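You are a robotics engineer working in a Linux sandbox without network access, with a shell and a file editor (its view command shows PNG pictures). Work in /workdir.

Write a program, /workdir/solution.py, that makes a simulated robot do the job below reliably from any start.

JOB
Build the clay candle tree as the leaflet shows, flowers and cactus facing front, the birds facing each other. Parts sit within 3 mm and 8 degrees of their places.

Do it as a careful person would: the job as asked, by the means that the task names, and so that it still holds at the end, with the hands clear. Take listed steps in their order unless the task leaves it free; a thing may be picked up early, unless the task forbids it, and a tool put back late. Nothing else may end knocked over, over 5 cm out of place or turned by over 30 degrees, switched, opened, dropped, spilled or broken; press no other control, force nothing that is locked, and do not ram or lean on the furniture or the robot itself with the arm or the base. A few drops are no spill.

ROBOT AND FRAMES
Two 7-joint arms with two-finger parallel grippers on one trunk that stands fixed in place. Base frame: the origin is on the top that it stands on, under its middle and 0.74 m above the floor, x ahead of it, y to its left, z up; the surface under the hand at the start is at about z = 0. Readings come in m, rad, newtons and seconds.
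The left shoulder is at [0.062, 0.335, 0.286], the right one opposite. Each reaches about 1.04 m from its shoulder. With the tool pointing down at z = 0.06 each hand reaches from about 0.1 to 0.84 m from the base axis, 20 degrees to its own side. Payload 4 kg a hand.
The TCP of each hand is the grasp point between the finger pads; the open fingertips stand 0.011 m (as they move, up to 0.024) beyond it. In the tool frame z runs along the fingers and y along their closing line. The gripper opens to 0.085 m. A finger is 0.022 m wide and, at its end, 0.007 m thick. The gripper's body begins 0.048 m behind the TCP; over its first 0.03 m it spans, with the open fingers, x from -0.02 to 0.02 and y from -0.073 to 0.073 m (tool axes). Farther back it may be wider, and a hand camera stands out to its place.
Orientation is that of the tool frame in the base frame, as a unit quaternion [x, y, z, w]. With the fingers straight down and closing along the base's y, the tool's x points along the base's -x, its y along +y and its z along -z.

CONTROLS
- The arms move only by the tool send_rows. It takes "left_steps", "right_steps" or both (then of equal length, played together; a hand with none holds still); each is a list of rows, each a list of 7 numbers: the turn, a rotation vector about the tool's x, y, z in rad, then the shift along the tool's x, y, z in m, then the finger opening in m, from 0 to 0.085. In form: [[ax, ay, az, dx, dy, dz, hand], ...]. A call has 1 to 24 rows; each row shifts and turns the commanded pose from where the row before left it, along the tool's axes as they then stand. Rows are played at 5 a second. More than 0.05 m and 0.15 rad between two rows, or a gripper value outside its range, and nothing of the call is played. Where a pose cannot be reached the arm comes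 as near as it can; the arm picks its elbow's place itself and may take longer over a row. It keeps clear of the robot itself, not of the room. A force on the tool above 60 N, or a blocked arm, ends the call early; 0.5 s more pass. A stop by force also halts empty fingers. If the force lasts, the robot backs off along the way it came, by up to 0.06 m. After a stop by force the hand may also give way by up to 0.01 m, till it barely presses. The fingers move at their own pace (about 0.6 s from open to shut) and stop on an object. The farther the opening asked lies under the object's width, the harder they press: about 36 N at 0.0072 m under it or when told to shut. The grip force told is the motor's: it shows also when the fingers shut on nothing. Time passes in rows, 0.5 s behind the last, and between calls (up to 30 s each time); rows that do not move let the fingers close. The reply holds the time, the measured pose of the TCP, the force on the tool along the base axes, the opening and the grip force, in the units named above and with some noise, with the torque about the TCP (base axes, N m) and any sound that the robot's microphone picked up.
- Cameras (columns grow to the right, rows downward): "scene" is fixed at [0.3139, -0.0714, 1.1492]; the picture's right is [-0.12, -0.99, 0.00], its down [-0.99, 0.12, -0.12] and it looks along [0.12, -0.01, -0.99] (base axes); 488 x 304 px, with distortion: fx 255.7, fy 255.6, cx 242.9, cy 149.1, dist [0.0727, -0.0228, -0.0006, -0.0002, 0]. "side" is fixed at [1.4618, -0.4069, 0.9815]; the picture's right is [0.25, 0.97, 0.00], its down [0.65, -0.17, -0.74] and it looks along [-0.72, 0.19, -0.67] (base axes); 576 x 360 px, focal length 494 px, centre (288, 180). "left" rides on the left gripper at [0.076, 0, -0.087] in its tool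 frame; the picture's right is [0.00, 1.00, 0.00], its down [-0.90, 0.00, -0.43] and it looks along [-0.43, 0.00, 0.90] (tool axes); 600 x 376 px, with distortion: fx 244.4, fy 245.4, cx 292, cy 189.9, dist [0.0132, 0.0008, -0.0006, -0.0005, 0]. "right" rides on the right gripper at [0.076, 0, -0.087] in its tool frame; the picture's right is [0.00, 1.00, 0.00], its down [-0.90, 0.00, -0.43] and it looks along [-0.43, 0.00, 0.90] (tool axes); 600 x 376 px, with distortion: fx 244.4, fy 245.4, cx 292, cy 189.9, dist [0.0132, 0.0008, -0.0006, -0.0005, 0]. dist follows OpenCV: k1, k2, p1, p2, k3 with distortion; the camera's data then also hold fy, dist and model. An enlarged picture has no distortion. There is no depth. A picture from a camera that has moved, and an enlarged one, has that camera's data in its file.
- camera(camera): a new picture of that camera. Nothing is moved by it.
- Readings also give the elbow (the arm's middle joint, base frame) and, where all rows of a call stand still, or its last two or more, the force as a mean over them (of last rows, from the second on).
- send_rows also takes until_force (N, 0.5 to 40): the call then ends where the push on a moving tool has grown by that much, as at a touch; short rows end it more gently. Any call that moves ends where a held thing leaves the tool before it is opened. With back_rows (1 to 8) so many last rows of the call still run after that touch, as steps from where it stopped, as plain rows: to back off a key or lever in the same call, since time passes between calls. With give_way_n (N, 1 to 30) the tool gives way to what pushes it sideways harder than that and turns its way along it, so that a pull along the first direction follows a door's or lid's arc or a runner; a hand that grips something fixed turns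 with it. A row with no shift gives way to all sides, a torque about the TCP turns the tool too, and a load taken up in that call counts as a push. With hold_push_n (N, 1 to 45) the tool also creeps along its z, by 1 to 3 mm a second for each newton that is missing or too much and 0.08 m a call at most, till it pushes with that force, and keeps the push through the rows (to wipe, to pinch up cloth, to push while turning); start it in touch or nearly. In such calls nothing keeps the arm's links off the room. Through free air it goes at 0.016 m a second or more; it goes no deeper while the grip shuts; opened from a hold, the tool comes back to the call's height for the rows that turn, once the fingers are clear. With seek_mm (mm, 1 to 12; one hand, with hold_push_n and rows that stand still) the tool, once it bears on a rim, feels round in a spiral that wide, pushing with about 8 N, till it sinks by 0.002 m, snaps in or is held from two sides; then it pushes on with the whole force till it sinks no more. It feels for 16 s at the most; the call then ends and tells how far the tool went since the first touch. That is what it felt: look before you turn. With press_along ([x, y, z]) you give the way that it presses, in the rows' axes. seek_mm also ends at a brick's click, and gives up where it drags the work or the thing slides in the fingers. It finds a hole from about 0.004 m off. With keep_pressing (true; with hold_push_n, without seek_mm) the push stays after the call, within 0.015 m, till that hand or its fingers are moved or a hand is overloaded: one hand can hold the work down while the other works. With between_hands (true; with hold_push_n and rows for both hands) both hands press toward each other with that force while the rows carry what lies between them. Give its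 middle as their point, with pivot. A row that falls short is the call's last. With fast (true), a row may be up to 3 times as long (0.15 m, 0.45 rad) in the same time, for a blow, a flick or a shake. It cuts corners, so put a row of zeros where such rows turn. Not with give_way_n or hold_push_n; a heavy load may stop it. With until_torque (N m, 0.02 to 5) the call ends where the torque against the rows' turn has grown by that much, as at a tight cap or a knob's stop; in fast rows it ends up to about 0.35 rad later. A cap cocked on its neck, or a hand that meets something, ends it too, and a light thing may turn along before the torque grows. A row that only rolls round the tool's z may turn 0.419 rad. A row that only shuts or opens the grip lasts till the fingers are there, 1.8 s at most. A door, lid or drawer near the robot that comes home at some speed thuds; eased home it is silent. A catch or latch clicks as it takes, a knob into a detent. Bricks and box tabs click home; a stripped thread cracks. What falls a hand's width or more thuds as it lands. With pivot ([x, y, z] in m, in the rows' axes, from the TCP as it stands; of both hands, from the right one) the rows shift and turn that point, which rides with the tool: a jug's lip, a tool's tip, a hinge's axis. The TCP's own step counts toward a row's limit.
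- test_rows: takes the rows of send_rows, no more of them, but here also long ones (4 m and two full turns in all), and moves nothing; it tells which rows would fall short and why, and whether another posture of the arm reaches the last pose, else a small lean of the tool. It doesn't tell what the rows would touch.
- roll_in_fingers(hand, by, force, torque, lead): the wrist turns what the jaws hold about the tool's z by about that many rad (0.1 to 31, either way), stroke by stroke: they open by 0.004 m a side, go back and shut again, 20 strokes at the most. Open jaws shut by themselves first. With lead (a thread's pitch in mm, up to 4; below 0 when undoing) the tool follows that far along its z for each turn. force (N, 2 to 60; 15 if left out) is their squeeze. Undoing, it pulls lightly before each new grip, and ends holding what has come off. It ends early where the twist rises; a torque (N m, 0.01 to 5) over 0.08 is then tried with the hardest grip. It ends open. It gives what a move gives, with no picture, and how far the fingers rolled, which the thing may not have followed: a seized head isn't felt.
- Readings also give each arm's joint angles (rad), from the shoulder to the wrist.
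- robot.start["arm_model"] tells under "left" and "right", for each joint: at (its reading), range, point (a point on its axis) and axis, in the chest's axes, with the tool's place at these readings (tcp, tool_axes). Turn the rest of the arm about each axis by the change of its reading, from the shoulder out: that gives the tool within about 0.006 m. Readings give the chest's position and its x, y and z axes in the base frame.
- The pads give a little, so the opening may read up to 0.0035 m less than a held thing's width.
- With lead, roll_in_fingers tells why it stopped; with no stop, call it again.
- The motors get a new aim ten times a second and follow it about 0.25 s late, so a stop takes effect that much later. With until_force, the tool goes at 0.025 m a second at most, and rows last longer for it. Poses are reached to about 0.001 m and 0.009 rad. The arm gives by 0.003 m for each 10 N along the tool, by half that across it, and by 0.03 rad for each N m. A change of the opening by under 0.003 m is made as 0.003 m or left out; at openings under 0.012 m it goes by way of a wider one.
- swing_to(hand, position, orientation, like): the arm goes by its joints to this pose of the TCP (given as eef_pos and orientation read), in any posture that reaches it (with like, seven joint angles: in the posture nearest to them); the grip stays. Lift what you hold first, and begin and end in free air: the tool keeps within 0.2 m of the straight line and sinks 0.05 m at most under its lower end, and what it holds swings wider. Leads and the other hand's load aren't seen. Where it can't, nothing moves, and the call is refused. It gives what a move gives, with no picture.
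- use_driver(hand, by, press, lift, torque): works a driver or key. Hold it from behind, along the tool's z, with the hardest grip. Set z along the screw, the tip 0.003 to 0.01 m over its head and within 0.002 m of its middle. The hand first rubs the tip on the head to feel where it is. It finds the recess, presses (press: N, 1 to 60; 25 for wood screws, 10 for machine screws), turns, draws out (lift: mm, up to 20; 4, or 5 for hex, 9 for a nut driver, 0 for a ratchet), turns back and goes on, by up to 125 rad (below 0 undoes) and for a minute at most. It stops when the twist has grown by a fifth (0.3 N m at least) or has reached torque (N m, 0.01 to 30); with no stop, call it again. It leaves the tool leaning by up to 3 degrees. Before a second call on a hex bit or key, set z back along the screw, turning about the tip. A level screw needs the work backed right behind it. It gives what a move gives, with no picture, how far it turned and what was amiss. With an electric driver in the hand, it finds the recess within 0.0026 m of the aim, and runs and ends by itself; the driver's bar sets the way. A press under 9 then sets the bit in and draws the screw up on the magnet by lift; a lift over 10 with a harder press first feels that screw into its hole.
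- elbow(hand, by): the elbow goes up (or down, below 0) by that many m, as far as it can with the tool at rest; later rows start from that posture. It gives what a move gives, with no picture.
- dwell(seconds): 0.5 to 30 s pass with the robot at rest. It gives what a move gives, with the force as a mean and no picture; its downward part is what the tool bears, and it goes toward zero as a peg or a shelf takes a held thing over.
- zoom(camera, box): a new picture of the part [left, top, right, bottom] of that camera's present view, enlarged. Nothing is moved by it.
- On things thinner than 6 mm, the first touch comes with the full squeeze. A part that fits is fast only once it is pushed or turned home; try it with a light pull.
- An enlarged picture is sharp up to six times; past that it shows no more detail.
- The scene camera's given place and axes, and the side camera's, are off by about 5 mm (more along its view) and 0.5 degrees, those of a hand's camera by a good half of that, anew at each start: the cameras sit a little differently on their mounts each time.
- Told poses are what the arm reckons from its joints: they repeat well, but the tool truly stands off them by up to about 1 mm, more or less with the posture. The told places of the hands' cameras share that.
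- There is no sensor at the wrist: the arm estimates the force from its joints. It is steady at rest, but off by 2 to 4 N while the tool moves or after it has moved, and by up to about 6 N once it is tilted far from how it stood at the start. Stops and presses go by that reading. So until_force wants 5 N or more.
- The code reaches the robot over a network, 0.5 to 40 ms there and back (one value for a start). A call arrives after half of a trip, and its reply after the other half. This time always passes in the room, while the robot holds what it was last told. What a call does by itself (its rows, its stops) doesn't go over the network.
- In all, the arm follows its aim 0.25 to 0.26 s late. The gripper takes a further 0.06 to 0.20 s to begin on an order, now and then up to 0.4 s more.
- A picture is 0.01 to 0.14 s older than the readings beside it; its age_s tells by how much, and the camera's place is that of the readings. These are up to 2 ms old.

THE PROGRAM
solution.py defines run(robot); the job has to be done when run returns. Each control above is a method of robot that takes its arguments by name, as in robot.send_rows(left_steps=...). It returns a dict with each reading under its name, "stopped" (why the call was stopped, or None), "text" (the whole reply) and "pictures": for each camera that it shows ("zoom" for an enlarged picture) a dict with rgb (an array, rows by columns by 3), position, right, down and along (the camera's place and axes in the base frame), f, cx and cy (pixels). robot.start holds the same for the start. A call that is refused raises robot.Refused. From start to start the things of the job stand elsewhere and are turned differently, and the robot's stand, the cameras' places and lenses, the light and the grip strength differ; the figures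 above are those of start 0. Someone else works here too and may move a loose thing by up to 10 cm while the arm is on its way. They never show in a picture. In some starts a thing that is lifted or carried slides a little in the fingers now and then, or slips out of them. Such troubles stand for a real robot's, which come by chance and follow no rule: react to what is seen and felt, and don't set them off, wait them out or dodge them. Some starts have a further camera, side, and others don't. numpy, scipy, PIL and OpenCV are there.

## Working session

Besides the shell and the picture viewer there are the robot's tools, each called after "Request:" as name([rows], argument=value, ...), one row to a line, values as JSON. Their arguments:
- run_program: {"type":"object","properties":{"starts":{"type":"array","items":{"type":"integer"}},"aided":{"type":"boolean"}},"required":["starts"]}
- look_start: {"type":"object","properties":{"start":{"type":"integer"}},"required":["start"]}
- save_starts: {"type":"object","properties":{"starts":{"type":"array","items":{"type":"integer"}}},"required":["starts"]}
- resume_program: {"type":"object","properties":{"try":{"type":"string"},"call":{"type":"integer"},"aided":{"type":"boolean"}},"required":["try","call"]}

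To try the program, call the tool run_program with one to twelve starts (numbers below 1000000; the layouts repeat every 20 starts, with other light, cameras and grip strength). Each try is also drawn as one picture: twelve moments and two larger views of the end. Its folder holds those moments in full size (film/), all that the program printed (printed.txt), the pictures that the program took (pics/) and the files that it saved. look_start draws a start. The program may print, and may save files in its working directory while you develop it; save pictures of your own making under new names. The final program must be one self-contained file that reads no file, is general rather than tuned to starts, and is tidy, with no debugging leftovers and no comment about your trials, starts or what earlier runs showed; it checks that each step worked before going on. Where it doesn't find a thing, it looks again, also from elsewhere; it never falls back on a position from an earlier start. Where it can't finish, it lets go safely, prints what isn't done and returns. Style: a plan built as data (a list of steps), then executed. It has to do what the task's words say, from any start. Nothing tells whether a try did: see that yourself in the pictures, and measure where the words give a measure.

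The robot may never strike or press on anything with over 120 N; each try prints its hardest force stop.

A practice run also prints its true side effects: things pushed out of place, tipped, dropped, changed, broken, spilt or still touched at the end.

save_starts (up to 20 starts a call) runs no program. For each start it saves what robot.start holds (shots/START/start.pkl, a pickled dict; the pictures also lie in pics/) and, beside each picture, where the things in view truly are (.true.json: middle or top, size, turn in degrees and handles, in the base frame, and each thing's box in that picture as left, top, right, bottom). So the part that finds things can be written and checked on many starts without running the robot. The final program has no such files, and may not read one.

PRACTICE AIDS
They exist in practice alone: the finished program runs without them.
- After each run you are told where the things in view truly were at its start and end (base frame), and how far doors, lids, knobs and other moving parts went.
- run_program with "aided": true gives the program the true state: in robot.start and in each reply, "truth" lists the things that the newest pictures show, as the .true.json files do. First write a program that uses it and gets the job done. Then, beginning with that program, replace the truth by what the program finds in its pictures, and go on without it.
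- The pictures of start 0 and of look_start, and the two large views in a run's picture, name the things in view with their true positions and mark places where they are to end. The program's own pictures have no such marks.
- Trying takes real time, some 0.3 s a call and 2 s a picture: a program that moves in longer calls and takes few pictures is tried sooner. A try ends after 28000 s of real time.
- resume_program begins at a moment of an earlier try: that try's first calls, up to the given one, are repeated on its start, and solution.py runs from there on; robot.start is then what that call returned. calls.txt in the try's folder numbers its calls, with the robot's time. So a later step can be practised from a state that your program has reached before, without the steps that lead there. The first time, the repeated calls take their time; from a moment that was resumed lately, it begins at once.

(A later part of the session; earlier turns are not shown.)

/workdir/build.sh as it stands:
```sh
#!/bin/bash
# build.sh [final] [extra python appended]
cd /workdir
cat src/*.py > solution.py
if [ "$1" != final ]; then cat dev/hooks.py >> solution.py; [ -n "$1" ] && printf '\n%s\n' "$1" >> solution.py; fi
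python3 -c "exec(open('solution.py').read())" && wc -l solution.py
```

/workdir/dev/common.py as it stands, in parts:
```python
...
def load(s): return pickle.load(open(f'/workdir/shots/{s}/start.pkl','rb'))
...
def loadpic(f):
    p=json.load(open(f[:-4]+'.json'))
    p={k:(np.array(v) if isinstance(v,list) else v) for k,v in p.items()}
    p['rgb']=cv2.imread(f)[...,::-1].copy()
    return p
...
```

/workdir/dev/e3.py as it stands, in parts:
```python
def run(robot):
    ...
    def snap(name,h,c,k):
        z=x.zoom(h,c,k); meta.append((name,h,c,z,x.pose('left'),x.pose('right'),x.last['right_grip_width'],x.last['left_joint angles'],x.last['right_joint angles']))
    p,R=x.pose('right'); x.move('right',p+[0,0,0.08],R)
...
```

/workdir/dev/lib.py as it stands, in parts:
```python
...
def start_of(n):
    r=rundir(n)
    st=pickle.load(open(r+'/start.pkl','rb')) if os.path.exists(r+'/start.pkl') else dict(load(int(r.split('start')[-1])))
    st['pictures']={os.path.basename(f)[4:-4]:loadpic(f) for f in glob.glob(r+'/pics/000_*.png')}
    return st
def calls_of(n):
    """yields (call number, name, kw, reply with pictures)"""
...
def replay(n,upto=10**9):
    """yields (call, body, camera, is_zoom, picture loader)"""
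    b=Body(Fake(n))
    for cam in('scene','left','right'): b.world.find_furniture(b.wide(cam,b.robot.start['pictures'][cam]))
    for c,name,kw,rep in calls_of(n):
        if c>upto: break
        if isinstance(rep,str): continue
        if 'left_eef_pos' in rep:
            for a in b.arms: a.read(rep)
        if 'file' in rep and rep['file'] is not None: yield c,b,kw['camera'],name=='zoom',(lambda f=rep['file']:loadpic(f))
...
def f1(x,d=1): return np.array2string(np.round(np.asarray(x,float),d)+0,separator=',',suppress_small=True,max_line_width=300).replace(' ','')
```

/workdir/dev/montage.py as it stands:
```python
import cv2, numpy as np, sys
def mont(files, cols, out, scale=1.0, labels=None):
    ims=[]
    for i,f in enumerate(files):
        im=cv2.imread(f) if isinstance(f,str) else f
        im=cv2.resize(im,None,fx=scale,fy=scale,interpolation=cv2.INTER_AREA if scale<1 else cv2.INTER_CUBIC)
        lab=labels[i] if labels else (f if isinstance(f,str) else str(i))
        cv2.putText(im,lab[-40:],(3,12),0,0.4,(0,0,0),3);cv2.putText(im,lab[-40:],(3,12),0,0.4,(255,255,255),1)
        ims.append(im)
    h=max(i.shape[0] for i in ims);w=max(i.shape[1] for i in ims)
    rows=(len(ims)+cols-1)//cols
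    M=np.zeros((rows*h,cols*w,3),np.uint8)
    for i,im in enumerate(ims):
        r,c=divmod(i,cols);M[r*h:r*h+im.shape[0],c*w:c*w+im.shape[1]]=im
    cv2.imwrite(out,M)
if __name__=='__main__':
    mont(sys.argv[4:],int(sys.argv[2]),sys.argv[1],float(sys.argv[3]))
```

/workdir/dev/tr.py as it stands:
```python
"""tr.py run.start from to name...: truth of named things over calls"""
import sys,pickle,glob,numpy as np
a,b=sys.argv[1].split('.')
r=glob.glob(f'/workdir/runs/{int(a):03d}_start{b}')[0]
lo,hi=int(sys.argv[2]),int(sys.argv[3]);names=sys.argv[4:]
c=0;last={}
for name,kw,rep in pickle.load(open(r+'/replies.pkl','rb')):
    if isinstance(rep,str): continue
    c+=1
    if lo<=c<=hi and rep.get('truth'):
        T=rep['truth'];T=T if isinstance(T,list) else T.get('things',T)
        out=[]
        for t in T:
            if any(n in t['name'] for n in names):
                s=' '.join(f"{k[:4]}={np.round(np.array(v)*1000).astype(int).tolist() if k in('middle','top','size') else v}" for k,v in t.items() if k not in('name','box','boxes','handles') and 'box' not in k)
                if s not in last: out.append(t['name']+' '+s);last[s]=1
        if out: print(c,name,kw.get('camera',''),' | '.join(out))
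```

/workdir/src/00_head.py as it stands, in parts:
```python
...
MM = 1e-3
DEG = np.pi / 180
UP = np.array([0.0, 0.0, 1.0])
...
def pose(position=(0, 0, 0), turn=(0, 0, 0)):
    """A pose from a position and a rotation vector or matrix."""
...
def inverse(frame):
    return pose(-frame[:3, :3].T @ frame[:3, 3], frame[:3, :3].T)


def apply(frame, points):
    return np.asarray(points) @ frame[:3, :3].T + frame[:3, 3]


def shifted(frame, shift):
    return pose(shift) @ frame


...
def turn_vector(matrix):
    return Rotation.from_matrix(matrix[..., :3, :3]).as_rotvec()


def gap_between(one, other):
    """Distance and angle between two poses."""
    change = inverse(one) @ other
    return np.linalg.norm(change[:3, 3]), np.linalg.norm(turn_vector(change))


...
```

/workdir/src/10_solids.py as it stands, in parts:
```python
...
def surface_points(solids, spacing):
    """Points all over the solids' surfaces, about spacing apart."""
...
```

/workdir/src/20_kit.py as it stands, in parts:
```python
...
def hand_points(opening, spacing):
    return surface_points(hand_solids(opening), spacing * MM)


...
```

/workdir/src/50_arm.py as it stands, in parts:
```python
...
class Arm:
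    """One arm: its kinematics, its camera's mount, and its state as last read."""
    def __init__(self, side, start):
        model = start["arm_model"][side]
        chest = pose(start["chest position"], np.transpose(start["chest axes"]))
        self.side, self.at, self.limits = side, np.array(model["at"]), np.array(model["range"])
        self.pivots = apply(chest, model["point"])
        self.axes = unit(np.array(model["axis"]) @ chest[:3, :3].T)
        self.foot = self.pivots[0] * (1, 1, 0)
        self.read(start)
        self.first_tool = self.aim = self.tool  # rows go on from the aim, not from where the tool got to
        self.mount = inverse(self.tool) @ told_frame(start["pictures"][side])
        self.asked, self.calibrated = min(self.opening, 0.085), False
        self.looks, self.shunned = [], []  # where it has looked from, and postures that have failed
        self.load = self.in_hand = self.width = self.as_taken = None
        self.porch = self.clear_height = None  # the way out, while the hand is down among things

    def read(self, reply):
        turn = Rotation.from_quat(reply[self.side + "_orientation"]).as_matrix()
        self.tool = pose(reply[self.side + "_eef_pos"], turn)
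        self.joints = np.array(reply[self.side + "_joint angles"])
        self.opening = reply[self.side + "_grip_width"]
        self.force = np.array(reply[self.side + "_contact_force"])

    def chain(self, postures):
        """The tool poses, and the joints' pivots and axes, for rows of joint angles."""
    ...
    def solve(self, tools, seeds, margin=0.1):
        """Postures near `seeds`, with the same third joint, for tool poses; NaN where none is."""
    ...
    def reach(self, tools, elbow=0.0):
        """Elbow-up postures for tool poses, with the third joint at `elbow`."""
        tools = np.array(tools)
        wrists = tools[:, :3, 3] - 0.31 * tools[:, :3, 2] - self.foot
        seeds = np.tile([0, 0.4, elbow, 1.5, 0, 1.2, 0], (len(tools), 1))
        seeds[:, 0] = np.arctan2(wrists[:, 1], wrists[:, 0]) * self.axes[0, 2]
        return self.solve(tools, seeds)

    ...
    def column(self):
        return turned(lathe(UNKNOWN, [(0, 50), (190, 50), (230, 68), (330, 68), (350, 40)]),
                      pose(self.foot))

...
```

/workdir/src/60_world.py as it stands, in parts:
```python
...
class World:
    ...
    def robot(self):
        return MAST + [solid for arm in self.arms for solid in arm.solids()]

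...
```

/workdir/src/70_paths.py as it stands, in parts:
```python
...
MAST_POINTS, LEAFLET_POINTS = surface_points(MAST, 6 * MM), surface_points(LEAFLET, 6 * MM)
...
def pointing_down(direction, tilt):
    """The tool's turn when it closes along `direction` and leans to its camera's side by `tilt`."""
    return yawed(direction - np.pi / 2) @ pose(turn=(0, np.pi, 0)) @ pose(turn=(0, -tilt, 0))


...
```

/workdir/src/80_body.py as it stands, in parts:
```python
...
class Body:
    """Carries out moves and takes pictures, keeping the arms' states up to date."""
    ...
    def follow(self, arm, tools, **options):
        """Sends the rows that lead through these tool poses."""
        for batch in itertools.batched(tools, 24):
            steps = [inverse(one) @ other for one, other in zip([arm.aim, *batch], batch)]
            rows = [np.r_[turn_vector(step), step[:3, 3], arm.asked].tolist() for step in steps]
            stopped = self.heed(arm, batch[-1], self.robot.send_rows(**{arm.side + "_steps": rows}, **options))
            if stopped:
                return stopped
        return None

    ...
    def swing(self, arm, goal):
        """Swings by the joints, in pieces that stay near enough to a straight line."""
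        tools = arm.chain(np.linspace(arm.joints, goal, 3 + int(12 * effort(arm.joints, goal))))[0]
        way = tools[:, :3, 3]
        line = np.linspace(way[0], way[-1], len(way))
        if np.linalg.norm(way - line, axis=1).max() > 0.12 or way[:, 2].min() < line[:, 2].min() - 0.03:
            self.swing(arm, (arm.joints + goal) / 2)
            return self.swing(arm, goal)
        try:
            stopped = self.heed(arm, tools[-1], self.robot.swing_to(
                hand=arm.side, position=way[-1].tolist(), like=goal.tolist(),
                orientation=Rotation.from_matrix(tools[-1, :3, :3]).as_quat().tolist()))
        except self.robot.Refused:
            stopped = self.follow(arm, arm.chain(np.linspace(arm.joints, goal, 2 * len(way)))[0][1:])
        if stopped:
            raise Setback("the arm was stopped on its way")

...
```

```bash
cd /workdir; ./py - <<'E'
import sys
sys.path.insert(0,'dev')
from lib import *
np.set_printoptions(precision=3,suppress=True,linewidth=200)
for c,name,kw,rep in calls_of('14.32'):
    if c in (217,218,219,220,221,224,225,226,236,237) and not isinstance(rep,str) and name in('send_rows','swing_to'):
        print(c,name,rep['right_joint angles'],rep['text'].split('right_elbow')[-1][:500].replace('\n',' | '));print()
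a=Arm('right',start_of('14.32'));print(a.limits.T, a.foot, a.pivots)
for r in ('14.32','14.38','14.26'):
  prev=None
  for c,name,kw,rep in calls_of(r):
    if isinstance(rep,str): print(r,c,kw['hand'],np.array(kw['like']),np.array(kw['position']), 'from',np.array(prev[kw['hand']+'_joint angles']))
    elif 'left_eef_pos' in rep: prev=rep
E
```

```text
219 swing_to [-1.951, 0.049, 0.038, 1.4, -0.003, 1.702, -0.019] : [0.0472, -0.3479, 0.7061] | chest position: [-0.0001, -0.0001, 0.2859] | chest axes: [[1.0, 0.0, 0.0], [0.0, 1.0, 0.0], [0.0, 0.0, 1.0]]

220 send_rows [-1.976, 0.473, 0.009, 2.019, -0.147, 1.216, -0.028] : [-0.02, -0.504, 0.6611] | right joints allow a turn about the tool's z of: [4.363, -4.887] | chest position: [-0.0001, -0.0001, 0.2859] | chest axes: [[1.0, 0.0, 0.0], [0.0, 1.0, 0.0], [0.0, 0.0, 1.0]]

221 send_rows [-1.979, 0.7, 0.009, 2.349, -0.23, 0.963, -0.019] : [-0.053, -0.5769, 0.6081] | right joints allow a turn about the tool's z of: [0.0, -2.269] | chest position: [-0.0001, -0.0001, 0.2859] | chest axes: [[1.0, 0.0, 0.0], [0.0, 1.0, 0.0], [0.0, 0.0, 1.0]]

224 send_rows [-1.981, 0.698, 0.01, 2.349, -0.23, 0.963, -0.019] : [-0.0531, -0.5758, 0.608] | right joints allow a turn about the tool's z of: [0.0, -2.094] | chest position: [-0.0001, -0.0001, 0.2859] | chest axes: [[1.0, 0.0, 0.0], [0.0, 1.0, 0.0], [0.0, 0.0, 1.0]]

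225 send_rows [-1.178, 1.127, 1.236, 2.377, -0.658, 1.456, 0.946] : [0.1972, -0.6869, 0.4608] | right joints allow a turn about the tool's z of: [0.0, -2.269] | chest position: [-0.0001, -0.0001, 0.2859] | chest axes: [[1.0, 0.0, 0.0], [0.0, 1.0, 0.0], [0.0, 0.0, 1.0]]

226 send_rows [-1.183, 1.133, 1.227, 2.379, -0.667, 1.449, 0.949] : [0.1958, -0.6889, 0.459] | right hand out of reach, approached as far as the arm can: row 1 (row 1: the arm would meet the robot's body; short by 0.014 m and 0.0 rad) | right joints allow a turn about the tool's z of: [0.0, -2.269] | chest position: [-0.0001, -0.0001, 0.2859] | chest axes: [[1.0, 0.0, 0.0], [0.0, 1.0, 0.0], [0.0, 0.0, 1.0]]

236 send_rows [-1.496, 0.796, 0.672, 2.367, -0.503, 1.133, -2.669] : [0.076, -0.6331, 0.577] | right joints allow a turn about the tool's z of: [0.0, -2.269] | chest position: [-0.0001, -0.0001, 0.2859] | chest axes: [[1.0, 0.0, 0.0], [0.0, 1.0, 0.0], [0.0, 0.0, 1.0]]

237 send_rows [-1.496, 0.796, 0.672, 2.367, -0.503, 1.133, -2.669] : [0.076, -0.6331, 0.577] | right joints allow a turn about the tool's z of: [0.0, -2.269] | chest position: [-0.0001, -0.0001, 0.2859] | chest axes: [[1.0, 0.0, 0.0], [0.0, 1.0, 0.0], [0.0, 0.0, 1.0]]

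[[-3.054 -2.199 -3.054  0.035 -3.054 -2.042 -3.054]
 [ 3.054  2.199  3.054  2.531  3.054  2.042  3.054]] [ 0.06 -0.33  0.  ] [[ 0.06  -0.33   0.158]
 [ 0.059 -0.335  0.286]
 [ 0.079 -0.343  0.495]
 [ 0.103 -0.34   0.705]
 [ 0.275 -0.453  0.674]
 [ 0.361 -0.513  0.658]
 [ 0.361 -0.513  0.491]]
14.32 53 right [-0.592  0.05   0.     1.4    0.     1.7    0.026] [ 0.335 -0.513  0.434] from [-1.365  0.45   0.058  2.264  0.258  0.922  0.262]
14.32 214 right [-1.875  0.703  0.     2.335 -0.204  0.974 -0.027] [ 0.089 -0.416  0.095] from [-0.873  0.202  0.072  2.108 -0.089  1.265  1.192]
14.32 219 right [-1.986  0.702  0.     2.353 -0.231  0.957 -0.026] [ 0.086 -0.417  0.095] from [-1.951  0.049  0.038  1.4   -0.003  1.702 -0.019]
14.32 230 right [-1.546  0.776  0.6    2.367 -0.478  1.104 -2.725] [ 0.086 -0.417  0.095] from [-1.302  0.044  0.066  1.407 -0.003  1.696 -0.887]
14.32 238 right [-1.549  0.775  0.6    2.373 -0.48   1.1   -2.723] [ 0.087 -0.416  0.095] from [-1.496  0.796  0.672  2.367 -0.503  1.133 -2.669]
14.32 244 right [-1.55   0.775  0.6    2.373 -0.48   1.101 -2.724] [ 0.087 -0.416  0.095] from [-1.501  0.796  0.674  2.368 -0.506  1.133 -2.667]
14.32 250 right [-1.552  0.774  0.6    2.373 -0.481  1.101 -2.723] [ 0.087 -0.416  0.095] from [-1.501  0.796  0.674  2.372 -0.506  1.131 -2.665]
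14.32 256 right [-1.553  0.774  0.6    2.373 -0.481  1.101 -2.723] [ 0.087 -0.416  0.095] from [-1.501  0.796  0.674  2.372 -0.506  1.131 -2.665]
14.32 262 right [-1.552  0.774  0.6    2.373 -0.48   1.102 -2.723] [ 0.087 -0.416  0.095] from [-1.501  0.796  0.674  2.372 -0.506  1.131 -2.665]
14.38 53 left [ 0.755  0.257 -0.035  1.818 -0.84   0.957 -1.22 ] [ 0.247 -0.127  0.309] from [ 0.602  0.464 -0.07   2.236 -1.679  0.213 -1.014]
14.38 526 left [1.345 0.91  0.    0.338 0.089 1.918 1.303] [ 0.223 -0.271  0.335] from [ 0.358  0.309 -0.04   0.937  0.063  1.888  0.599]
14.26 101 right [ 1.211  0.985  0.     1.029 -0.499  1.357 -1.047] [0.127 0.265 0.116] from [ 1.454  0.03   0.593  1.812  0.108  1.721 -0.084]
```

View /tmp/m.png

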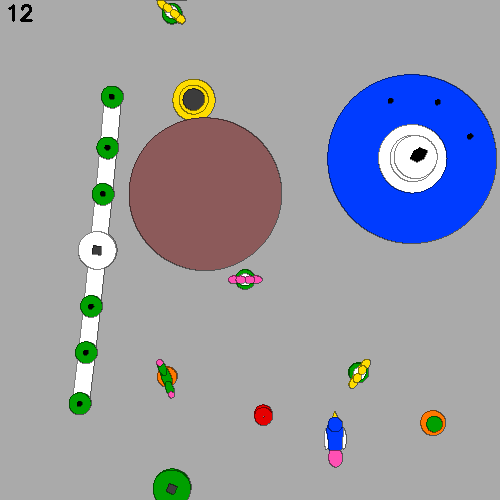

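```bash
cd /workdir; cat > dev/t23.py <<'E'
"""clearance of the hand to the robot's own body over all past calls"""
from lib import *
np.set_printoptions(precision=3,suppress=True,linewidth=200)
out=[]
for r in sorted(glob.glob('/workdir/runs/01[1-9]*')):
    n=f"{int(os.path.basename(r)[:3])}.{r.split('start')[-1]}"
    if not os.path.exists(r+'/replies.pkl'): continue
    st=pickle.load(open(r+'/start.pkl','rb'))
    st['pictures']={os.path.basename(f)[4:-4]:loadpic(f) for f in glob.glob(r+'/pics/000_[lr]*.png')}
    arms={s:Arm(s,st) for s in('left','right')}
    cols={s:cKDTree(surface_points(a.column(),4*MM)) for s,a in arms.items()};mast=cKDTree(MAST_POINTS)
    c=0
    for name,kw,rep in pickle.load(open(r+'/replies.pkl','rb')):
        if isinstance(rep,str): continue
        c+=1
        if name not in('send_rows','swing_to'): continue
        s=kw.get('hand') or ('left' if 'left_steps' in kw else 'right');a=arms[s];j0=a.joints;t0=a.tool;a.read(rep)
        P=apply(a.tool,hand_points(5*round(a.opening/MM/5),8))
        d=[t.query(P,distance_upper_bound=.06)[0] for t in(cols[s],cols['left' if s=='right' else 'right'],mast)]
        k=int(np.argmin([x.min() for x in d]))
        jump=abs(a.joints[2]-j0[2]) if name=='send_rows' else 0
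        short='out of reach' in rep['text']
        if d[k].min()<.016 or short or jump>.15:
            i=d[k].argmin();out.append((n,c,name,s,('own','other','mast')[k],round(min(d[k].min(),1)*1000,1),f1(apply(inverse(a.tool),P[i])/MM,0),f1(P[i]/MM,0),'jump %.2f'%jump if jump>.15 else '',rep['text'].split('arm can:')[-1][:90] if short else ''))
last=None
for o in out:
    if last and last[0]==o[0] and o[1]-last[1]<4 and abs(last[5]-o[5])<1 and not o[8] and not o[9]: last=o;continue
    last=o;print(*o)
E
cd dev; ../py t23.py | cut -c1-200 | head -90
```

```text
11.0 105 swing_to right other 7.1 [-56.,-20.,-113.] [132.,310.,237.]  
11.0 112 send_rows right other 7.4 [-56.,-10.,-103.] [132.,313.,227.]  
11.2 98 send_rows left mast 1.8 [-13.,54.,-48.] [75.,11.,91.]  
11.2 99 send_rows left mast 4.6 [-13.,54.,-55.] [76.,11.,98.]  
11.2 163 swing_to left mast 11.1 [-7.,-25.,7.] [84.,-6.,91.]  
11.2 164 send_rows left mast 8.4 [-7.,-18.,5.] [81.,-13.,94.]  
11.2 167 send_rows left mast 6.6 [-7.,-18.,5.] [79.,-14.,93.]  
11.2 168 send_rows left mast 5.4 [-19.,-14.,-63.] [78.,-17.,93.]  
11.9 175 send_rows left mast 4.3 [100.,-11.,-96.] [73.,-27.,106.]  
11.9 334 send_rows right mast 8.9 [-11.,59.,-56.] [80.,-22.,86.] jump 0.74 
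11.9 337 send_rows right mast 25.4 [-14.,37.,-20.] [92.,1.,118.] jump 0.74 
11.9 419 send_rows right mast 3.6 [-18.,-41.,-48.] [71.,-30.,101.] jump 0.28 
11.9 420 send_rows right mast 6.0 [-13.,-52.,-54.] [76.,-18.,106.]  
11.9 422 send_rows right mast 32.4 [-4.,-24.,13.] [85.,-47.,125.] jump 0.26 
12.0 95 swing_to right other 13.0 [-13.,-63.,-78.] [125.,340.,194.]  
12.0 98 send_rows right other 10.4 [-13.,-63.,-78.] [121.,343.,193.]  
12.0 99 send_rows right other 12.8 [-13.,-63.,-78.] [121.,343.,120.]  
12.0 102 send_rows right other 11.1 [-13.,-63.,-77.] [122.,342.,193.]  
12.1 202 send_rows right mast 34.2 [100.,-11.,-112.] [105.,-31.,99.] jump 0.16 
12.1 205 send_rows right own 1000 [-56.,-20.,-124.] [239.,-80.,234.] jump 0.18 
12.13 59 send_rows left own 1000 [-56.,-20.,-124.] [214.,-220.,267.] jump 0.15 
12.13 71 send_rows left mast 7.1 [13.,55.,-64.] [79.,18.,103.]  
12.3 161 swing_to left mast 12.8 [-11.,21.,14.] [81.,-32.,85.]  
12.3 164 send_rows left mast 5.9 [-11.,18.,14.] [73.,-31.,85.]  
12.3 165 send_rows left mast 10.7 [-33.,15.,-82.] [72.,-26.,115.]  
12.3 168 send_rows left mast 7.4 [-11.,14.,15.] [76.,-28.,85.]  
12.3 211 send_rows right mast 3.4 [13.,-63.,-76.] [76.,-8.,103.]  
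12.3 378 send_rows left mast 9.3 [95.,-16.,-81.] [74.,11.,113.]  
12.4 401 send_rows left mast 6.1 [-8.,31.,17.] [29.,-49.,39.]  
12.4 402 send_rows left mast 10.9 [-4.,49.,-38.] [7.,-46.,93.]  
12.4 424 send_rows right mast 14.7 [-19.,-21.,-38.] [87.,21.,90.]  
12.4 425 send_rows right mast 15.8 [-19.,-14.,-37.] [89.,13.,89.]  
12.6 91 swing_to right other 6.2 [-56.,0.,-98.] [111.,277.,227.]  
12.6 98 send_rows right other 6.1 [-56.,5.,-98.] [109.,276.,227.]  
12.6 166 send_rows left mast 15.9 [-13.,61.,-71.] [40.,-43.,101.]  
12.7 93 swing_to right mast 13.8 [-8.,32.,17.] [75.,39.,100.]  
12.7 288 send_rows left mast 5.7 [-56.,-20.,-82.] [73.,-26.,109.]  
12.8 67 send_rows left mast 13.7 [-11.,20.,23.] [61.,-40.,95.]  
12.8 70 send_rows left mast 12.5 [-11.,20.,23.] [66.,-39.,96.]  
12.8 74 send_rows left mast 7.7 [-11.,13.,24.] [72.,-34.,95.]  
13.0 445 send_rows right mast 14.3 [14.,-47.,-34.] [87.,14.,87.]  
13.3 57 send_rows right own 1000 [-56.,-20.,-124.] [251.,140.,164.] jump 0.25 
13.3 60 send_rows right own 1000 [-56.,-20.,-124.] [251.,140.,246.] jump 0.24 
13.3 161 swing_to right mast 10.4 [-11.,21.,14.] [78.,-32.,86.]  
13.3 164 send_rows right mast 7.4 [-11.,17.,14.] [74.,-33.,86.]  
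13.3 165 send_rows right mast 10.1 [-33.,15.,-82.] [72.,-28.,115.] jump 0.18 
13.3 168 send_rows right mast 8.2 [-11.,14.,15.] [76.,-30.,85.] jump 0.20 
13.3 189 send_rows right own 1000 [-56.,-20.,-124.] [447.,-415.,230.] jump 0.15 
13.3 208 send_rows right mast 2.8 [13.,-63.,-76.] [75.,-7.,103.]  
13.3 209 send_rows right mast 3.9 [13.,-62.,-73.] [76.,-6.,99.]  
13.3 333 send_rows right mast 9.2 [95.,-16.,-81.] [73.,11.,113.]  
13.5 96 send_rows right other 10.3 [-51.,20.,-103.] [13.,269.,226.]  
13.5 100 send_rows right other 9.7 [-51.,20.,-103.] [13.,269.,226.]  
13.5 148 send_rows left mast 8.5 [-4.,66.,-70.] [71.,35.,98.]  
13.5 149 send_rows left mast 10.2 [0.,62.,-73.] [77.,34.,100.]  
14.20 91 swing_to right other 12.3 [-56.,-20.,-103.] [126.,286.,227.]  
14.20 441 send_rows right mast 4.2 [-19.,21.,-30.] [77.,-20.,89.]  
14.21 190 send_rows right mast 34.7 [100.,-11.,-112.] [106.,-30.,100.] jump 0.16 
14.21 193 send_rows right own 1000 [-56.,-20.,-124.] [239.,-79.,234.] jump 0.18 
14.21 443 send_rows left mast 14.1 [-17.,-15.,-37.] [80.,-36.,93.]  
14.21 444 send_rows left mast 11.7 [-19.,-16.,-26.] [78.,-33.,83.]  
14.21 466 send_rows right mast 10.5 [-13.,53.,-51.] [68.,37.,103.]  
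14.21 467 send_rows right mast 11.7 [-13.,52.,-54.] [68.,38.,106.]  
14.22 102 send_rows left mast 7.5 [71.,16.,-81.] [74.,27.,109.]  
14.22 139 send_rows left own 1000 [-56.,-20.,-124.] [306.,-39.,196.] jump 0.26 
14.22 143 send_rows left own 1000 [-56.,-20.,-124.] [306.,-40.,339.] jump 0.40 
14.22 147 send_rows left mast 13.5 [-7.,-17.,5.] [86.,-19.,94.]  
14.22 150 send_rows left mast 11.8 [-7.,-17.,5.] [85.,-18.,94.]  
14.22 151 send_rows left mast 8.7 [-18.,0.,-58.] [76.,-32.,89.]  
14.25 101 send_rows right other 10.5 [-51.,20.,-114.] [11.,269.,235.]  
14.25 102 send_rows right other 8.9 [-51.,20.,-103.] [14.,270.,227.]  
14.25 106 send_rows right other 9.4 [-51.,20.,-103.] [14.,269.,227.]  
14.25 155 send_rows left mast 8.3 [-4.,66.,-70.] [71.,34.,98.]  
14.25 156 send_rows left mast 10.1 [-2.,62.,-67.] [75.,35.,94.]  
14.25 309 swing_to right mast 12.2 [-19.,27.,-17.] [81.,-29.,89.]  
14.25 312 send_rows right mast 13.2 [-19.,-31.,-25.] [82.,28.,97.]  
14.25 313 send_rows right mast 10.1 [-42.,-20.,-82.] [70.,16.,115.]  
14.25 452 swing_to right other 13.7 [9.,-63.,-85.] [28.,258.,221.]  
14.25 453 send_rows right other 15.6 [11.,-62.,-81.] [30.,257.,217.]  
14.25 475 swing_to right other 8.2 [-56.,15.,-82.] [46.,255.,239.]  
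14.25 478 send_rows right other 9.9 [-56.,15.,-82.] [46.,254.,239.]  
14.25 479 send_rows right other 13.7 [-11.,23.,24.] [42.,269.,40.] jump 0.17 
14.25 482 send_rows right other 9.1 [-56.,15.,-82.] [46.,254.,239.]  
14.26 102 send_rows right own 1000 [-56.,-20.,-124.] [166.,105.,369.] jump 0.16 
14.26 103 send_rows right other 11.3 [-7.,-46.,11.] [117.,308.,112.]   row 19 (row 19: the arm would meet the robot's body; short by 0.004 m and 0.017 rad)
righ
14.26 104 send_rows right other 13.5 [-56.,-20.,-82.] [120.,282.,217.]  
14.26 108 swing_to right other 12.1 [-56.,-20.,-82.] [122.,290.,214.]  
14.26 112 send_rows right other 14.6 [-7.,-24.,23.] [112.,292.,26.]  
14.26 115 send_rows right other 12.0 [-56.,-20.,-82.] [122.,289.,215.]  
```

```bash
cd /workdir/dev; ../py t23.py | cut -c1-200 | tail -n +91 | grep -v "^righ" | head -50; ../py - <<'E'
from lib import *
np.set_printoptions(precision=3,suppress=True,linewidth=200)
st=start_of('14.32');a=Arm('right',st)
for c,name,kw,rep in calls_of('14.32'):
    if c in(216,221,226,236):
        a.read(rep);print(c,a.tool[:3],a.chain(a.joints[None])[1][0,[1,3,5,6]].ravel())
        col=cKDTree(surface_points(a.column(),4*MM));P=apply(a.tool,hand_points(35,8));d=col.query(P)[0];print(d.min(),P[d.argmin()],apply(inverse(a.tool),P[d.argmin()]))
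E
```

```text
14.26 156 swing_to left mast 11.9 [-8.,39.,15.] [78.,-35.,87.]  
14.26 161 send_rows left mast 13.7 [-11.,59.,-56.] [43.,-40.,85.]  
14.26 319 swing_to left mast 10.3 [-8.,32.,17.] [77.,22.,81.]  
14.26 322 send_rows left mast 7.4 [-8.,32.,17.] [74.,23.,82.]  
14.26 323 send_rows left mast 15.5 [-18.,41.,-58.] [88.,11.,90.]  
14.26 326 send_rows left mast 10.2 [-8.,24.,13.] [77.,30.,86.]  
14.28 76 send_rows left mast 14.6 [-18.,5.,-48.] [81.,-36.,92.]  
14.28 79 send_rows left mast 12.3 [-11.,13.,24.] [72.,-39.,94.]  
14.28 439 swing_to right other 9.3 [76.,-46.,-144.] [126.,290.,281.]  
14.28 443 send_rows right other 11.6 [76.,-46.,-171.] [126.,289.,223.]  
14.28 446 send_rows right other 9.7 [76.,-46.,-144.] [126.,289.,281.]  
14.29 338 send_rows left mast 11.1 [-11.,59.,-56.] [82.,-22.,85.]  
14.29 451 send_rows right mast 11.7 [-18.,-41.,-48.] [82.,-26.,100.] jump 0.28 
14.29 452 send_rows right mast 12.7 [-18.,-36.,-48.] [81.,-31.,100.]  
14.29 454 send_rows right mast 34.1 [-7.,-14.,24.] [87.,-55.,113.] jump 0.30 
14.29 494 send_rows right mast 10.0 [-7.,-22.,24.] [35.,51.,32.]  
14.29 495 send_rows right mast 12.8 [-7.,-14.,24.] [43.,49.,31.]  
14.30 357 send_rows left mast 13.2 [-19.,21.,-38.] [79.,-36.,87.]  
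14.30 358 send_rows left mast 15.1 [-19.,22.,-30.] [78.,-36.,79.]  
14.32 54 send_rows right own 1000 [-56.,-20.,-124.] [243.,-554.,426.] jump 0.21 
14.32 119 send_rows right own 1000 [-56.,-20.,-124.] [201.,-236.,270.] jump 0.16 
14.32 128 send_rows right own 33.7 [95.,16.,-81.] [-18.,-361.,149.] jump 0.17 
14.32 131 send_rows right own 15.9 [95.,16.,-81.] [-18.,-361.,227.] jump 0.16 
14.32 152 send_rows right own 1000 [-56.,-20.,-124.] [136.,-573.,127.] jump 0.18 
14.32 198 send_rows right mast 6.6 [13.,63.,-76.] [79.,5.,103.]  
14.32 215 send_rows right own 1000 [-56.,-20.,-124.] [99.,-491.,267.] jump 0.30 
14.32 216 send_rows right own 7.4 [-8.,32.,17.] [70.,-387.,91.] jump 0.24 
14.32 221 send_rows right own 5.4 [-8.,32.,17.] [71.,-384.,91.]  
14.32 225 send_rows right own 6.0 [-8.,31.,17.] [72.,-384.,90.] jump 1.23 
14.32 226 send_rows right own 5.0 [-8.,32.,17.] [72.,-384.,87.]   row 1 (row 1: the arm would meet the robot's body; short by 0.014 m and 0.0 rad)
14.32 232 send_rows right own 1000 [-56.,-20.,-124.] [41.,-637.,197.] jump 0.26 
14.32 233 send_rows right own 5.8 [8.,-32.,17.] [72.,-384.,91.] jump 0.21 
14.32 267 send_rows right own 5.1 [8.,-32.,17.] [73.,-384.,87.]   row 1 (row 1: the arm would meet the robot's body; short by 0.014 m and 0.0 rad)
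14.32 268 send_rows right own 15.3 [95.,-16.,-81.] [73.,-408.,217.]  
14.32 269 send_rows right own 5.1 [8.,-32.,17.] [73.,-384.,87.]  
14.32 270 send_rows right own 5.5 [8.,-31.,17.] [73.,-384.,91.] jump 0.26 
14.33 67 send_rows left own 1000 [-56.,-20.,-124.] [213.,-220.,270.] jump 0.15 
14.33 71 swing_to left mast 13.9 [8.,32.,17.] [87.,-3.,100.]  
14.33 79 send_rows left mast 8.6 [13.,52.,-54.] [82.,16.,94.]  
14.38 49 send_rows left own 1000 [-56.,-20.,-124.] [354.,-5.,165.] jump 0.30 
14.38 52 send_rows left own 1000 [-56.,-20.,-124.] [354.,-5.,247.] jump 0.36 
14.38 60 send_rows left other 40.7 [-13.,-62.,-73.] [116.,-259.,138.] jump 0.27 
14.38 67 send_rows left other 30.2 [-13.,-63.,-76.] [115.,-258.,207.] jump 0.35 
14.38 75 send_rows left own 1000 [-56.,-20.,-124.] [256.,-21.,164.] jump 0.16 
14.38 78 send_rows left own 1000 [-56.,-20.,-124.] [257.,-22.,238.] jump 0.17 
14.38 152 send_rows left mast 11.6 [13.,63.,-76.] [80.,30.,101.]  
14.38 153 send_rows left mast 13.2 [13.,62.,-73.] [81.,31.,98.]  
14.38 175 send_rows right own 1000 [-56.,-20.,-124.] [300.,-519.,160.] jump 0.36 
14.38 178 send_rows right own 1000 [-56.,-20.,-124.] [300.,-519.,230.] jump 0.35 
14.38 527 send_rows left own 1000 [-56.,-20.,-124.] [425.,-82.,533.] jump 0.22 
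216 [[-0.296 -0.88   0.371  0.089]
 [-0.58   0.474  0.663 -0.417]
 [-0.759 -0.018 -0.651  0.096]] [ 0.055 -0.331  0.286  0.097 -0.622  0.587 -0.026 -0.622  0.298  0.036 -0.511  0.189]
0.0074376903399848366 [ 0.07  -0.387  0.091] [-0.008  0.032  0.017]
221 [[-0.393 -0.792  0.468  0.085]
 [-0.51   0.611  0.606 -0.417]
 [-0.765 -0.    -0.644  0.095]] [ 0.055 -0.328  0.286 -0.053 -0.577  0.608 -0.06  -0.605  0.295  0.018 -0.504  0.187]
0.005354288121340657 [ 0.071 -0.384  0.091] [-0.008  0.032  0.017]
226 [[-0.393 -0.795  0.463  0.086]
 [-0.509  0.607  0.61  -0.417]
 [-0.766  0.004 -0.643  0.091]] [ 0.055 -0.332  0.286  0.196 -0.689  0.459 -0.056 -0.606  0.291  0.021 -0.504  0.183]
0.005039201337339586 [ 0.072 -0.384  0.087] [-0.008  0.032  0.017]
236 [[ 0.388  0.795  0.466  0.086]
 [ 0.513 -0.606  0.608 -0.418]
 [ 0.765  0.003 -0.644  0.095]] [ 0.055 -0.331  0.286  0.076 -0.633  0.577 -0.058 -0.606  0.294  0.02  -0.504  0.187]
0.005987114832702781 [ 0.072 -0.385  0.091] [ 0.008 -0.032  0.017]
```

```bash
cd /workdir; cat > /tmp/extra.py <<'E'

def run(robot):
    body = Body(robot)
    arm = body.arms[1]
    rng = np.random.default_rng(1)
    out = []
    cols = [cKDTree(surface_points(a.column(), 4 * MM)) for a in body.arms]
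    mast = cKDTree(MAST_POINTS)
    def go(a, goal):
        t = a.chain(np.array([goal]))[0][0]
        try:
            r = robot.swing_to(hand=a.side, position=t[:3, 3].tolist(), like=list(map(float, goal)), orientation=Rotation.from_matrix(t[:3, :3]).as_quat().tolist())
        except robot.Refused as e:
            print("refused", e); return False
        for b in body.arms: b.read(r)
        return True
    left_arm = body.arms[0]
    go(left_arm, [-0.2, 0.05, 0, 1.4, 0, 1.7, left_arm.joints[6]])
    go(left_arm, [-1.2, 0.05, 0, 1.4, 0, 1.7, left_arm.joints[6]])
    for which, turn, count in ((1, 0.6, 70), (1, -0.4, 70), (1, -1.4, 70), (0, 1.0, 90), (2, 0.9, 40)):
        go(arm, [turn, 0.05, 0, 1.4, 0, 1.7, 0.0])
        centre = (body.arms[which].foot if which < 2 else np.zeros(3))
        tree = cols[which] if which < 2 else mast
        done = 0
        for _ in range(20000):
            if done == count: break
            az = rng.uniform(-np.pi, np.pi); rad = rng.uniform(0.09, 0.2)
            p = centre + (rad * np.cos(az), rad * np.sin(az), rng.uniform(0.03, 0.12))
            tool = pose(p) @ pointing_down(rng.uniform(-np.pi, np.pi), rng.uniform(-55, 55) * DEG)
            if gap_between(tool, arm.tool)[1] > 2.2: continue
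            q = arm.reach([tool])[0]
            if not np.isfinite(q[0]) or abs(q[0] - turn) > 0.7 or abs(q[6]) > 2.2: continue
            opening = rng.choice([20, 35, 50])
            d = tree.query(apply(tool, hand_points(opening, 8)))[0].min()
            if not 0.025 < d < 0.035: continue
            inward = -np.array([np.cos(az), np.sin(az), 0])
            if not np.isfinite(arm.solve([shifted(tool, inward * 0.035)], q)[0, 0]): continue
            tools = [shifted(tool, -inward * 0.1 + UP * 0.1), tool] + [shifted(tool, inward * 0.002 * (n + 1)) for n in range(22)]
            steps = [inverse(a) @ b for a, b in zip([arm.tool] + tools, tools)]
            rows = [np.r_[turn_vector(s), s[:3, 3], opening * MM].tolist() for s in steps]
            try:
                r = robot.test_rows(right_steps=rows)
                r = {k: v for k, v in r.items() if k != "pictures"}
            except robot.Refused as e:
                r = str(e)
            out.append((which, opening, tools, q, r)); done += 1
    _pickle.dump(out, open("tests.pkl", "wb"))
    _pickle.dump({k: v for k, v in robot.start.items() if k != "pictures"}, open("start.pkl", "wb"))
    print(len(out), out[0][-1])
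E
./build.sh "$(cat /tmp/extra.py)"; ./py dev/tr.py 14.32 1 300 "pink clay" | cut -c1-300 | head
```

```text
2414 solution.py
1 swing_to  pink clay flower cent=[0.136, -0.027, 0.025] size=[34, 20, 49] yaw=-117.0 tilt=0 foot=[0.0, 0.049] | pink clay flower cent=[0.094, -0.407, 0.025] size=[34, 20, 49] yaw=-143.0 tilt=0 foot=[0.0, 0.049]
199 send_rows  pink clay flower cent=[0.136, -0.027, 0.025] size=[34, 20, 49] yaw=-116.0 tilt=0 foot=[0.0, 0.049]
201 send_rows  pink clay flower cent=[0.136, -0.027, 0.093] size=[34, 20, 49] yaw=-116.0 tilt=0 foot=[0.069, 0.118]
202 swing_to  pink clay flower cent=[0.356, -0.331, 0.196] size=[34, 20, 49] yaw=156.0 tilt=0 foot=[0.171, 0.22]
204 zoom right pink clay flower cent=[0.356, -0.331, 0.195] size=[34, 20, 49] yaw=156.0 tilt=0 foot=[0.171, 0.22]
205 send_rows  pink clay flower cent=[0.354, -0.33, 0.145] size=[34, 20, 49] yaw=157.0 tilt=0 foot=[0.12, 0.17]
207 zoom right pink clay flower cent=[0.354, -0.331, 0.145] size=[34, 20, 49] yaw=156.0 tilt=0 foot=[0.121, 0.17]
208 send_rows  pink clay flower cent=[0.354, -0.331, 0.143] size=[34, 20, 49] yaw=156.0 tilt=0 foot=[0.118, 0.168]
209 send_rows  pink clay flower cent=[0.354, -0.331, 0.127] size=[34, 20, 49] yaw=157.0 tilt=0 foot=[0.103, 0.152]
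211 send_rows  pink clay flower cent=[0.354, -0.331, 0.128] size=[34, 20, 49] yaw=156.0 tilt=0 foot=[0.103, 0.152]
```

Request:
run_program(starts=[32], aided=true)

```text
start 32: the program ran to its end; ended at 217 s after 186 calls; force stops 0; side effects: none; picture: runs/015_start32/film.png
truly, at the start (base frame, m): clay tree foot middle [0.261, -0.289, 0.103], turned 156.0 degrees; long bough middle [-0.052, -0.38, 0.028], turned -96.0 degrees; tall bead middle [0.264, -0.018, 0.021], turned -160.0 degrees; short bough middle [-0.016, 0.184, 0.025], turned -108.0 degrees; short bead middle [0.022, -0.617, 0.011], turned -112.0 degrees; clay cactus middle [0.017, -0.506, 0.029], turned -70.0 degrees; clay pineapple middle [-0.003, -0.699, 0.027], turned 62.0 degrees; clay pineapple middle [0.281, -0.551, 0.027], turned -159.0 degrees; yellow clay flower middle [0.022, -0.144, 0.025], turned 141.0 degrees; yellow clay flower middle [0.208, -0.502, 0.025], turned -123.0 degrees; pink clay flower middle [0.136, -0.027, 0.025], turned -117.0 degrees; pink clay flower middle [0.094, -0.407, 0.025], turned -143.0 degrees; clay bird middle [0.121, 0.086, 0.023], turned -89.0 degrees; clay bird middle [0.184, -0.565, 0.023], turned 91.0 degrees; candle cup middle [0.247, 0.198, 0.018], turned -153.0 degrees; candle cup middle [0.044, -0.231, 0.018], turned 164.0 degrees
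truly, at the end (base frame, m): clay tree foot middle [0.261, -0.289, 0.103], turned 156.0 degrees; long bough middle [-0.052, -0.38, 0.028], turned -96.0 degrees; tall bead middle [0.264, -0.018, 0.021], turned -160.0 degrees; short bough middle [-0.016, 0.184, 0.025], turned -108.0 degrees; short bead middle [0.022, -0.617, 0.011], turned -112.0 degrees; clay cactus middle [0.017, -0.506, 0.029], turned -70.0 degrees; clay pineapple middle [-0.003, -0.699, 0.027], turned 62.0 degrees; clay pineapple middle [0.281, -0.551, 0.027], turned -159.0 degrees; yellow clay flower middle [0.022, -0.144, 0.025], turned 141.0 degrees; yellow clay flower middle [0.208, -0.502, 0.025], turned -123.0 degrees; pink clay flower middle [0.136, -0.027, 0.025], turned -117.0 degrees; pink clay flower middle [0.094, -0.407, 0.025], turned -143.0 degrees; clay bird middle [0.121, 0.086, 0.023], turned -89.0 degrees; clay bird middle [0.184, -0.565, 0.023], turned 91.0 degrees; candle cup middle [0.247, 0.198, 0.018], turned -153.0 degrees; candle cup middle [0.044, -0.231, 0.018], turned 164.0 degrees
t the robot's body; short by 0.004 m and 0.0 rad; no clear posture reaches the last pose from here; it does with the tool turned by [-0.07, -0.14, 0.209] rad about the base axes)", 'truth': [{'name': 'clay tree foot', 'centre': [0.261, -0.289, 0.103], 'size': [0.166, 0.166, 0.205], 'yaw': 156.0, 'tilt': 0, 'foot_top_z': [0.0, 0.205]}, {'name': 'long bough', 'centre': [-0.052, -0.38, 0.028], 'size': [0.326, 0.038, 0.057], 'yaw': -96.0, 'tilt': 0, 'foot_top_z': [0.0, 0.057]}, {'name': 'tall bead', 'centre': [0.264, -0.018, 0.021], 'size': [0.038, 0.038, 0.042], 'yaw': -160.0, 'tilt': 0, 'foot_top_z': [0.0, 0.042]}, {'name': 'short bough', 'centre': [-0.016, 0.184, 0.025], 'size': [0.17, 0.038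, 0.049], 'yaw': -108.0, 'tilt': 0, 'foot_top_z': [0.0, 0.049]}, {'name': 'short bead', 'centre': [0.022, -0.617, 0.011], 'size': [0.038, 0.038, 0.022], 'yaw': -112.0, 'tilt': 0, 'foot_top_z': [0.0, 0.022]}, {'name': 'clay cactus', 'centre': [0.017, -0.506, 0.029], 'size': [0.039, 0.02, 0.058], 'yaw': -70.0, 'tilt': 0, 'foot_top_z': [0.0, 0.058]}, {'name': 'clay pineapple', 'centre': [-0.003, -0.699, 0.027], 'size': [0.025, 0.025, 0.054], 'yaw': 62.0, 'tilt': 0, 'foot_top_z': [0.0, 0.054]}, {'name': 'clay pineapple', 'centre': [0.281, -0.551, 0.027], 'size': [0.025, 0.025, 0.054], 'yaw': -159.0, 'tilt': 0, 'foot_top_z': [0.0, 0.054]}, {'name': 'yellow clay flower', 'centre': [0.022, -0.144, 0.025], 'size': [0.034, 0.02, 0.049], 'yaw': 141.0, 'tilt': 0, 'foot_top_z': [0.0, 0.049]}, {'name': 'yellow clay flower', 'centre': [0.208, -0.502, 0.025], 'size': [0.034, 0.02, 0.049], 'yaw': -123.0, 'tilt': 0, 'foot_top_z': [0.0, 0.049]}, {'name': 'pink clay flower', 'centre': [0.136, -0.027, 0.025], 'size': [0.034, 0.02, 0.049], 'yaw': -117.0, 'tilt': 0, 'foot_top_z': [0.0, 0.049]}, {'name': 'pink clay flower', 'centre': [0.094, -0.407, 0.025], 'size': [0.034, 0.02, 0.049], 'yaw': -143.0, 'tilt': 0, 'foot_top_z': [0.0, 0.049]}, {'name': 'clay bird', 'centre': [0.121, 0.086, 0.023], 'size': [0.055, 0.02, 0.045], 'yaw': -89.0, 'tilt': 0, 'foot_top_z': [0.0, 0.045]}, {'name': 'clay bird', 'centre': [0.184, -0.565, 0.023], 'size': [0.055, 0.02, 0.045], 'yaw': 91.0, 'tilt': 0, 'foot_top_z': [0.0, 0.045]}, {'name': 'candle cup', 'centre': [0.247, 0.198, 0.018], 'size': [0.042, 0.042, 0.036], 'yaw': -153.0, 'tilt': 0, 'foot_top_z': [0.0, 0.036]}, {'name': 'candle cup', 'centre': [0.044, -0.231, 0.018], 'size': [0.042, 0.042, 0.036], 'yaw': 164.0, 'tilt': 0, 'foot_top_z': [0.0, 0.036]}]}
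```

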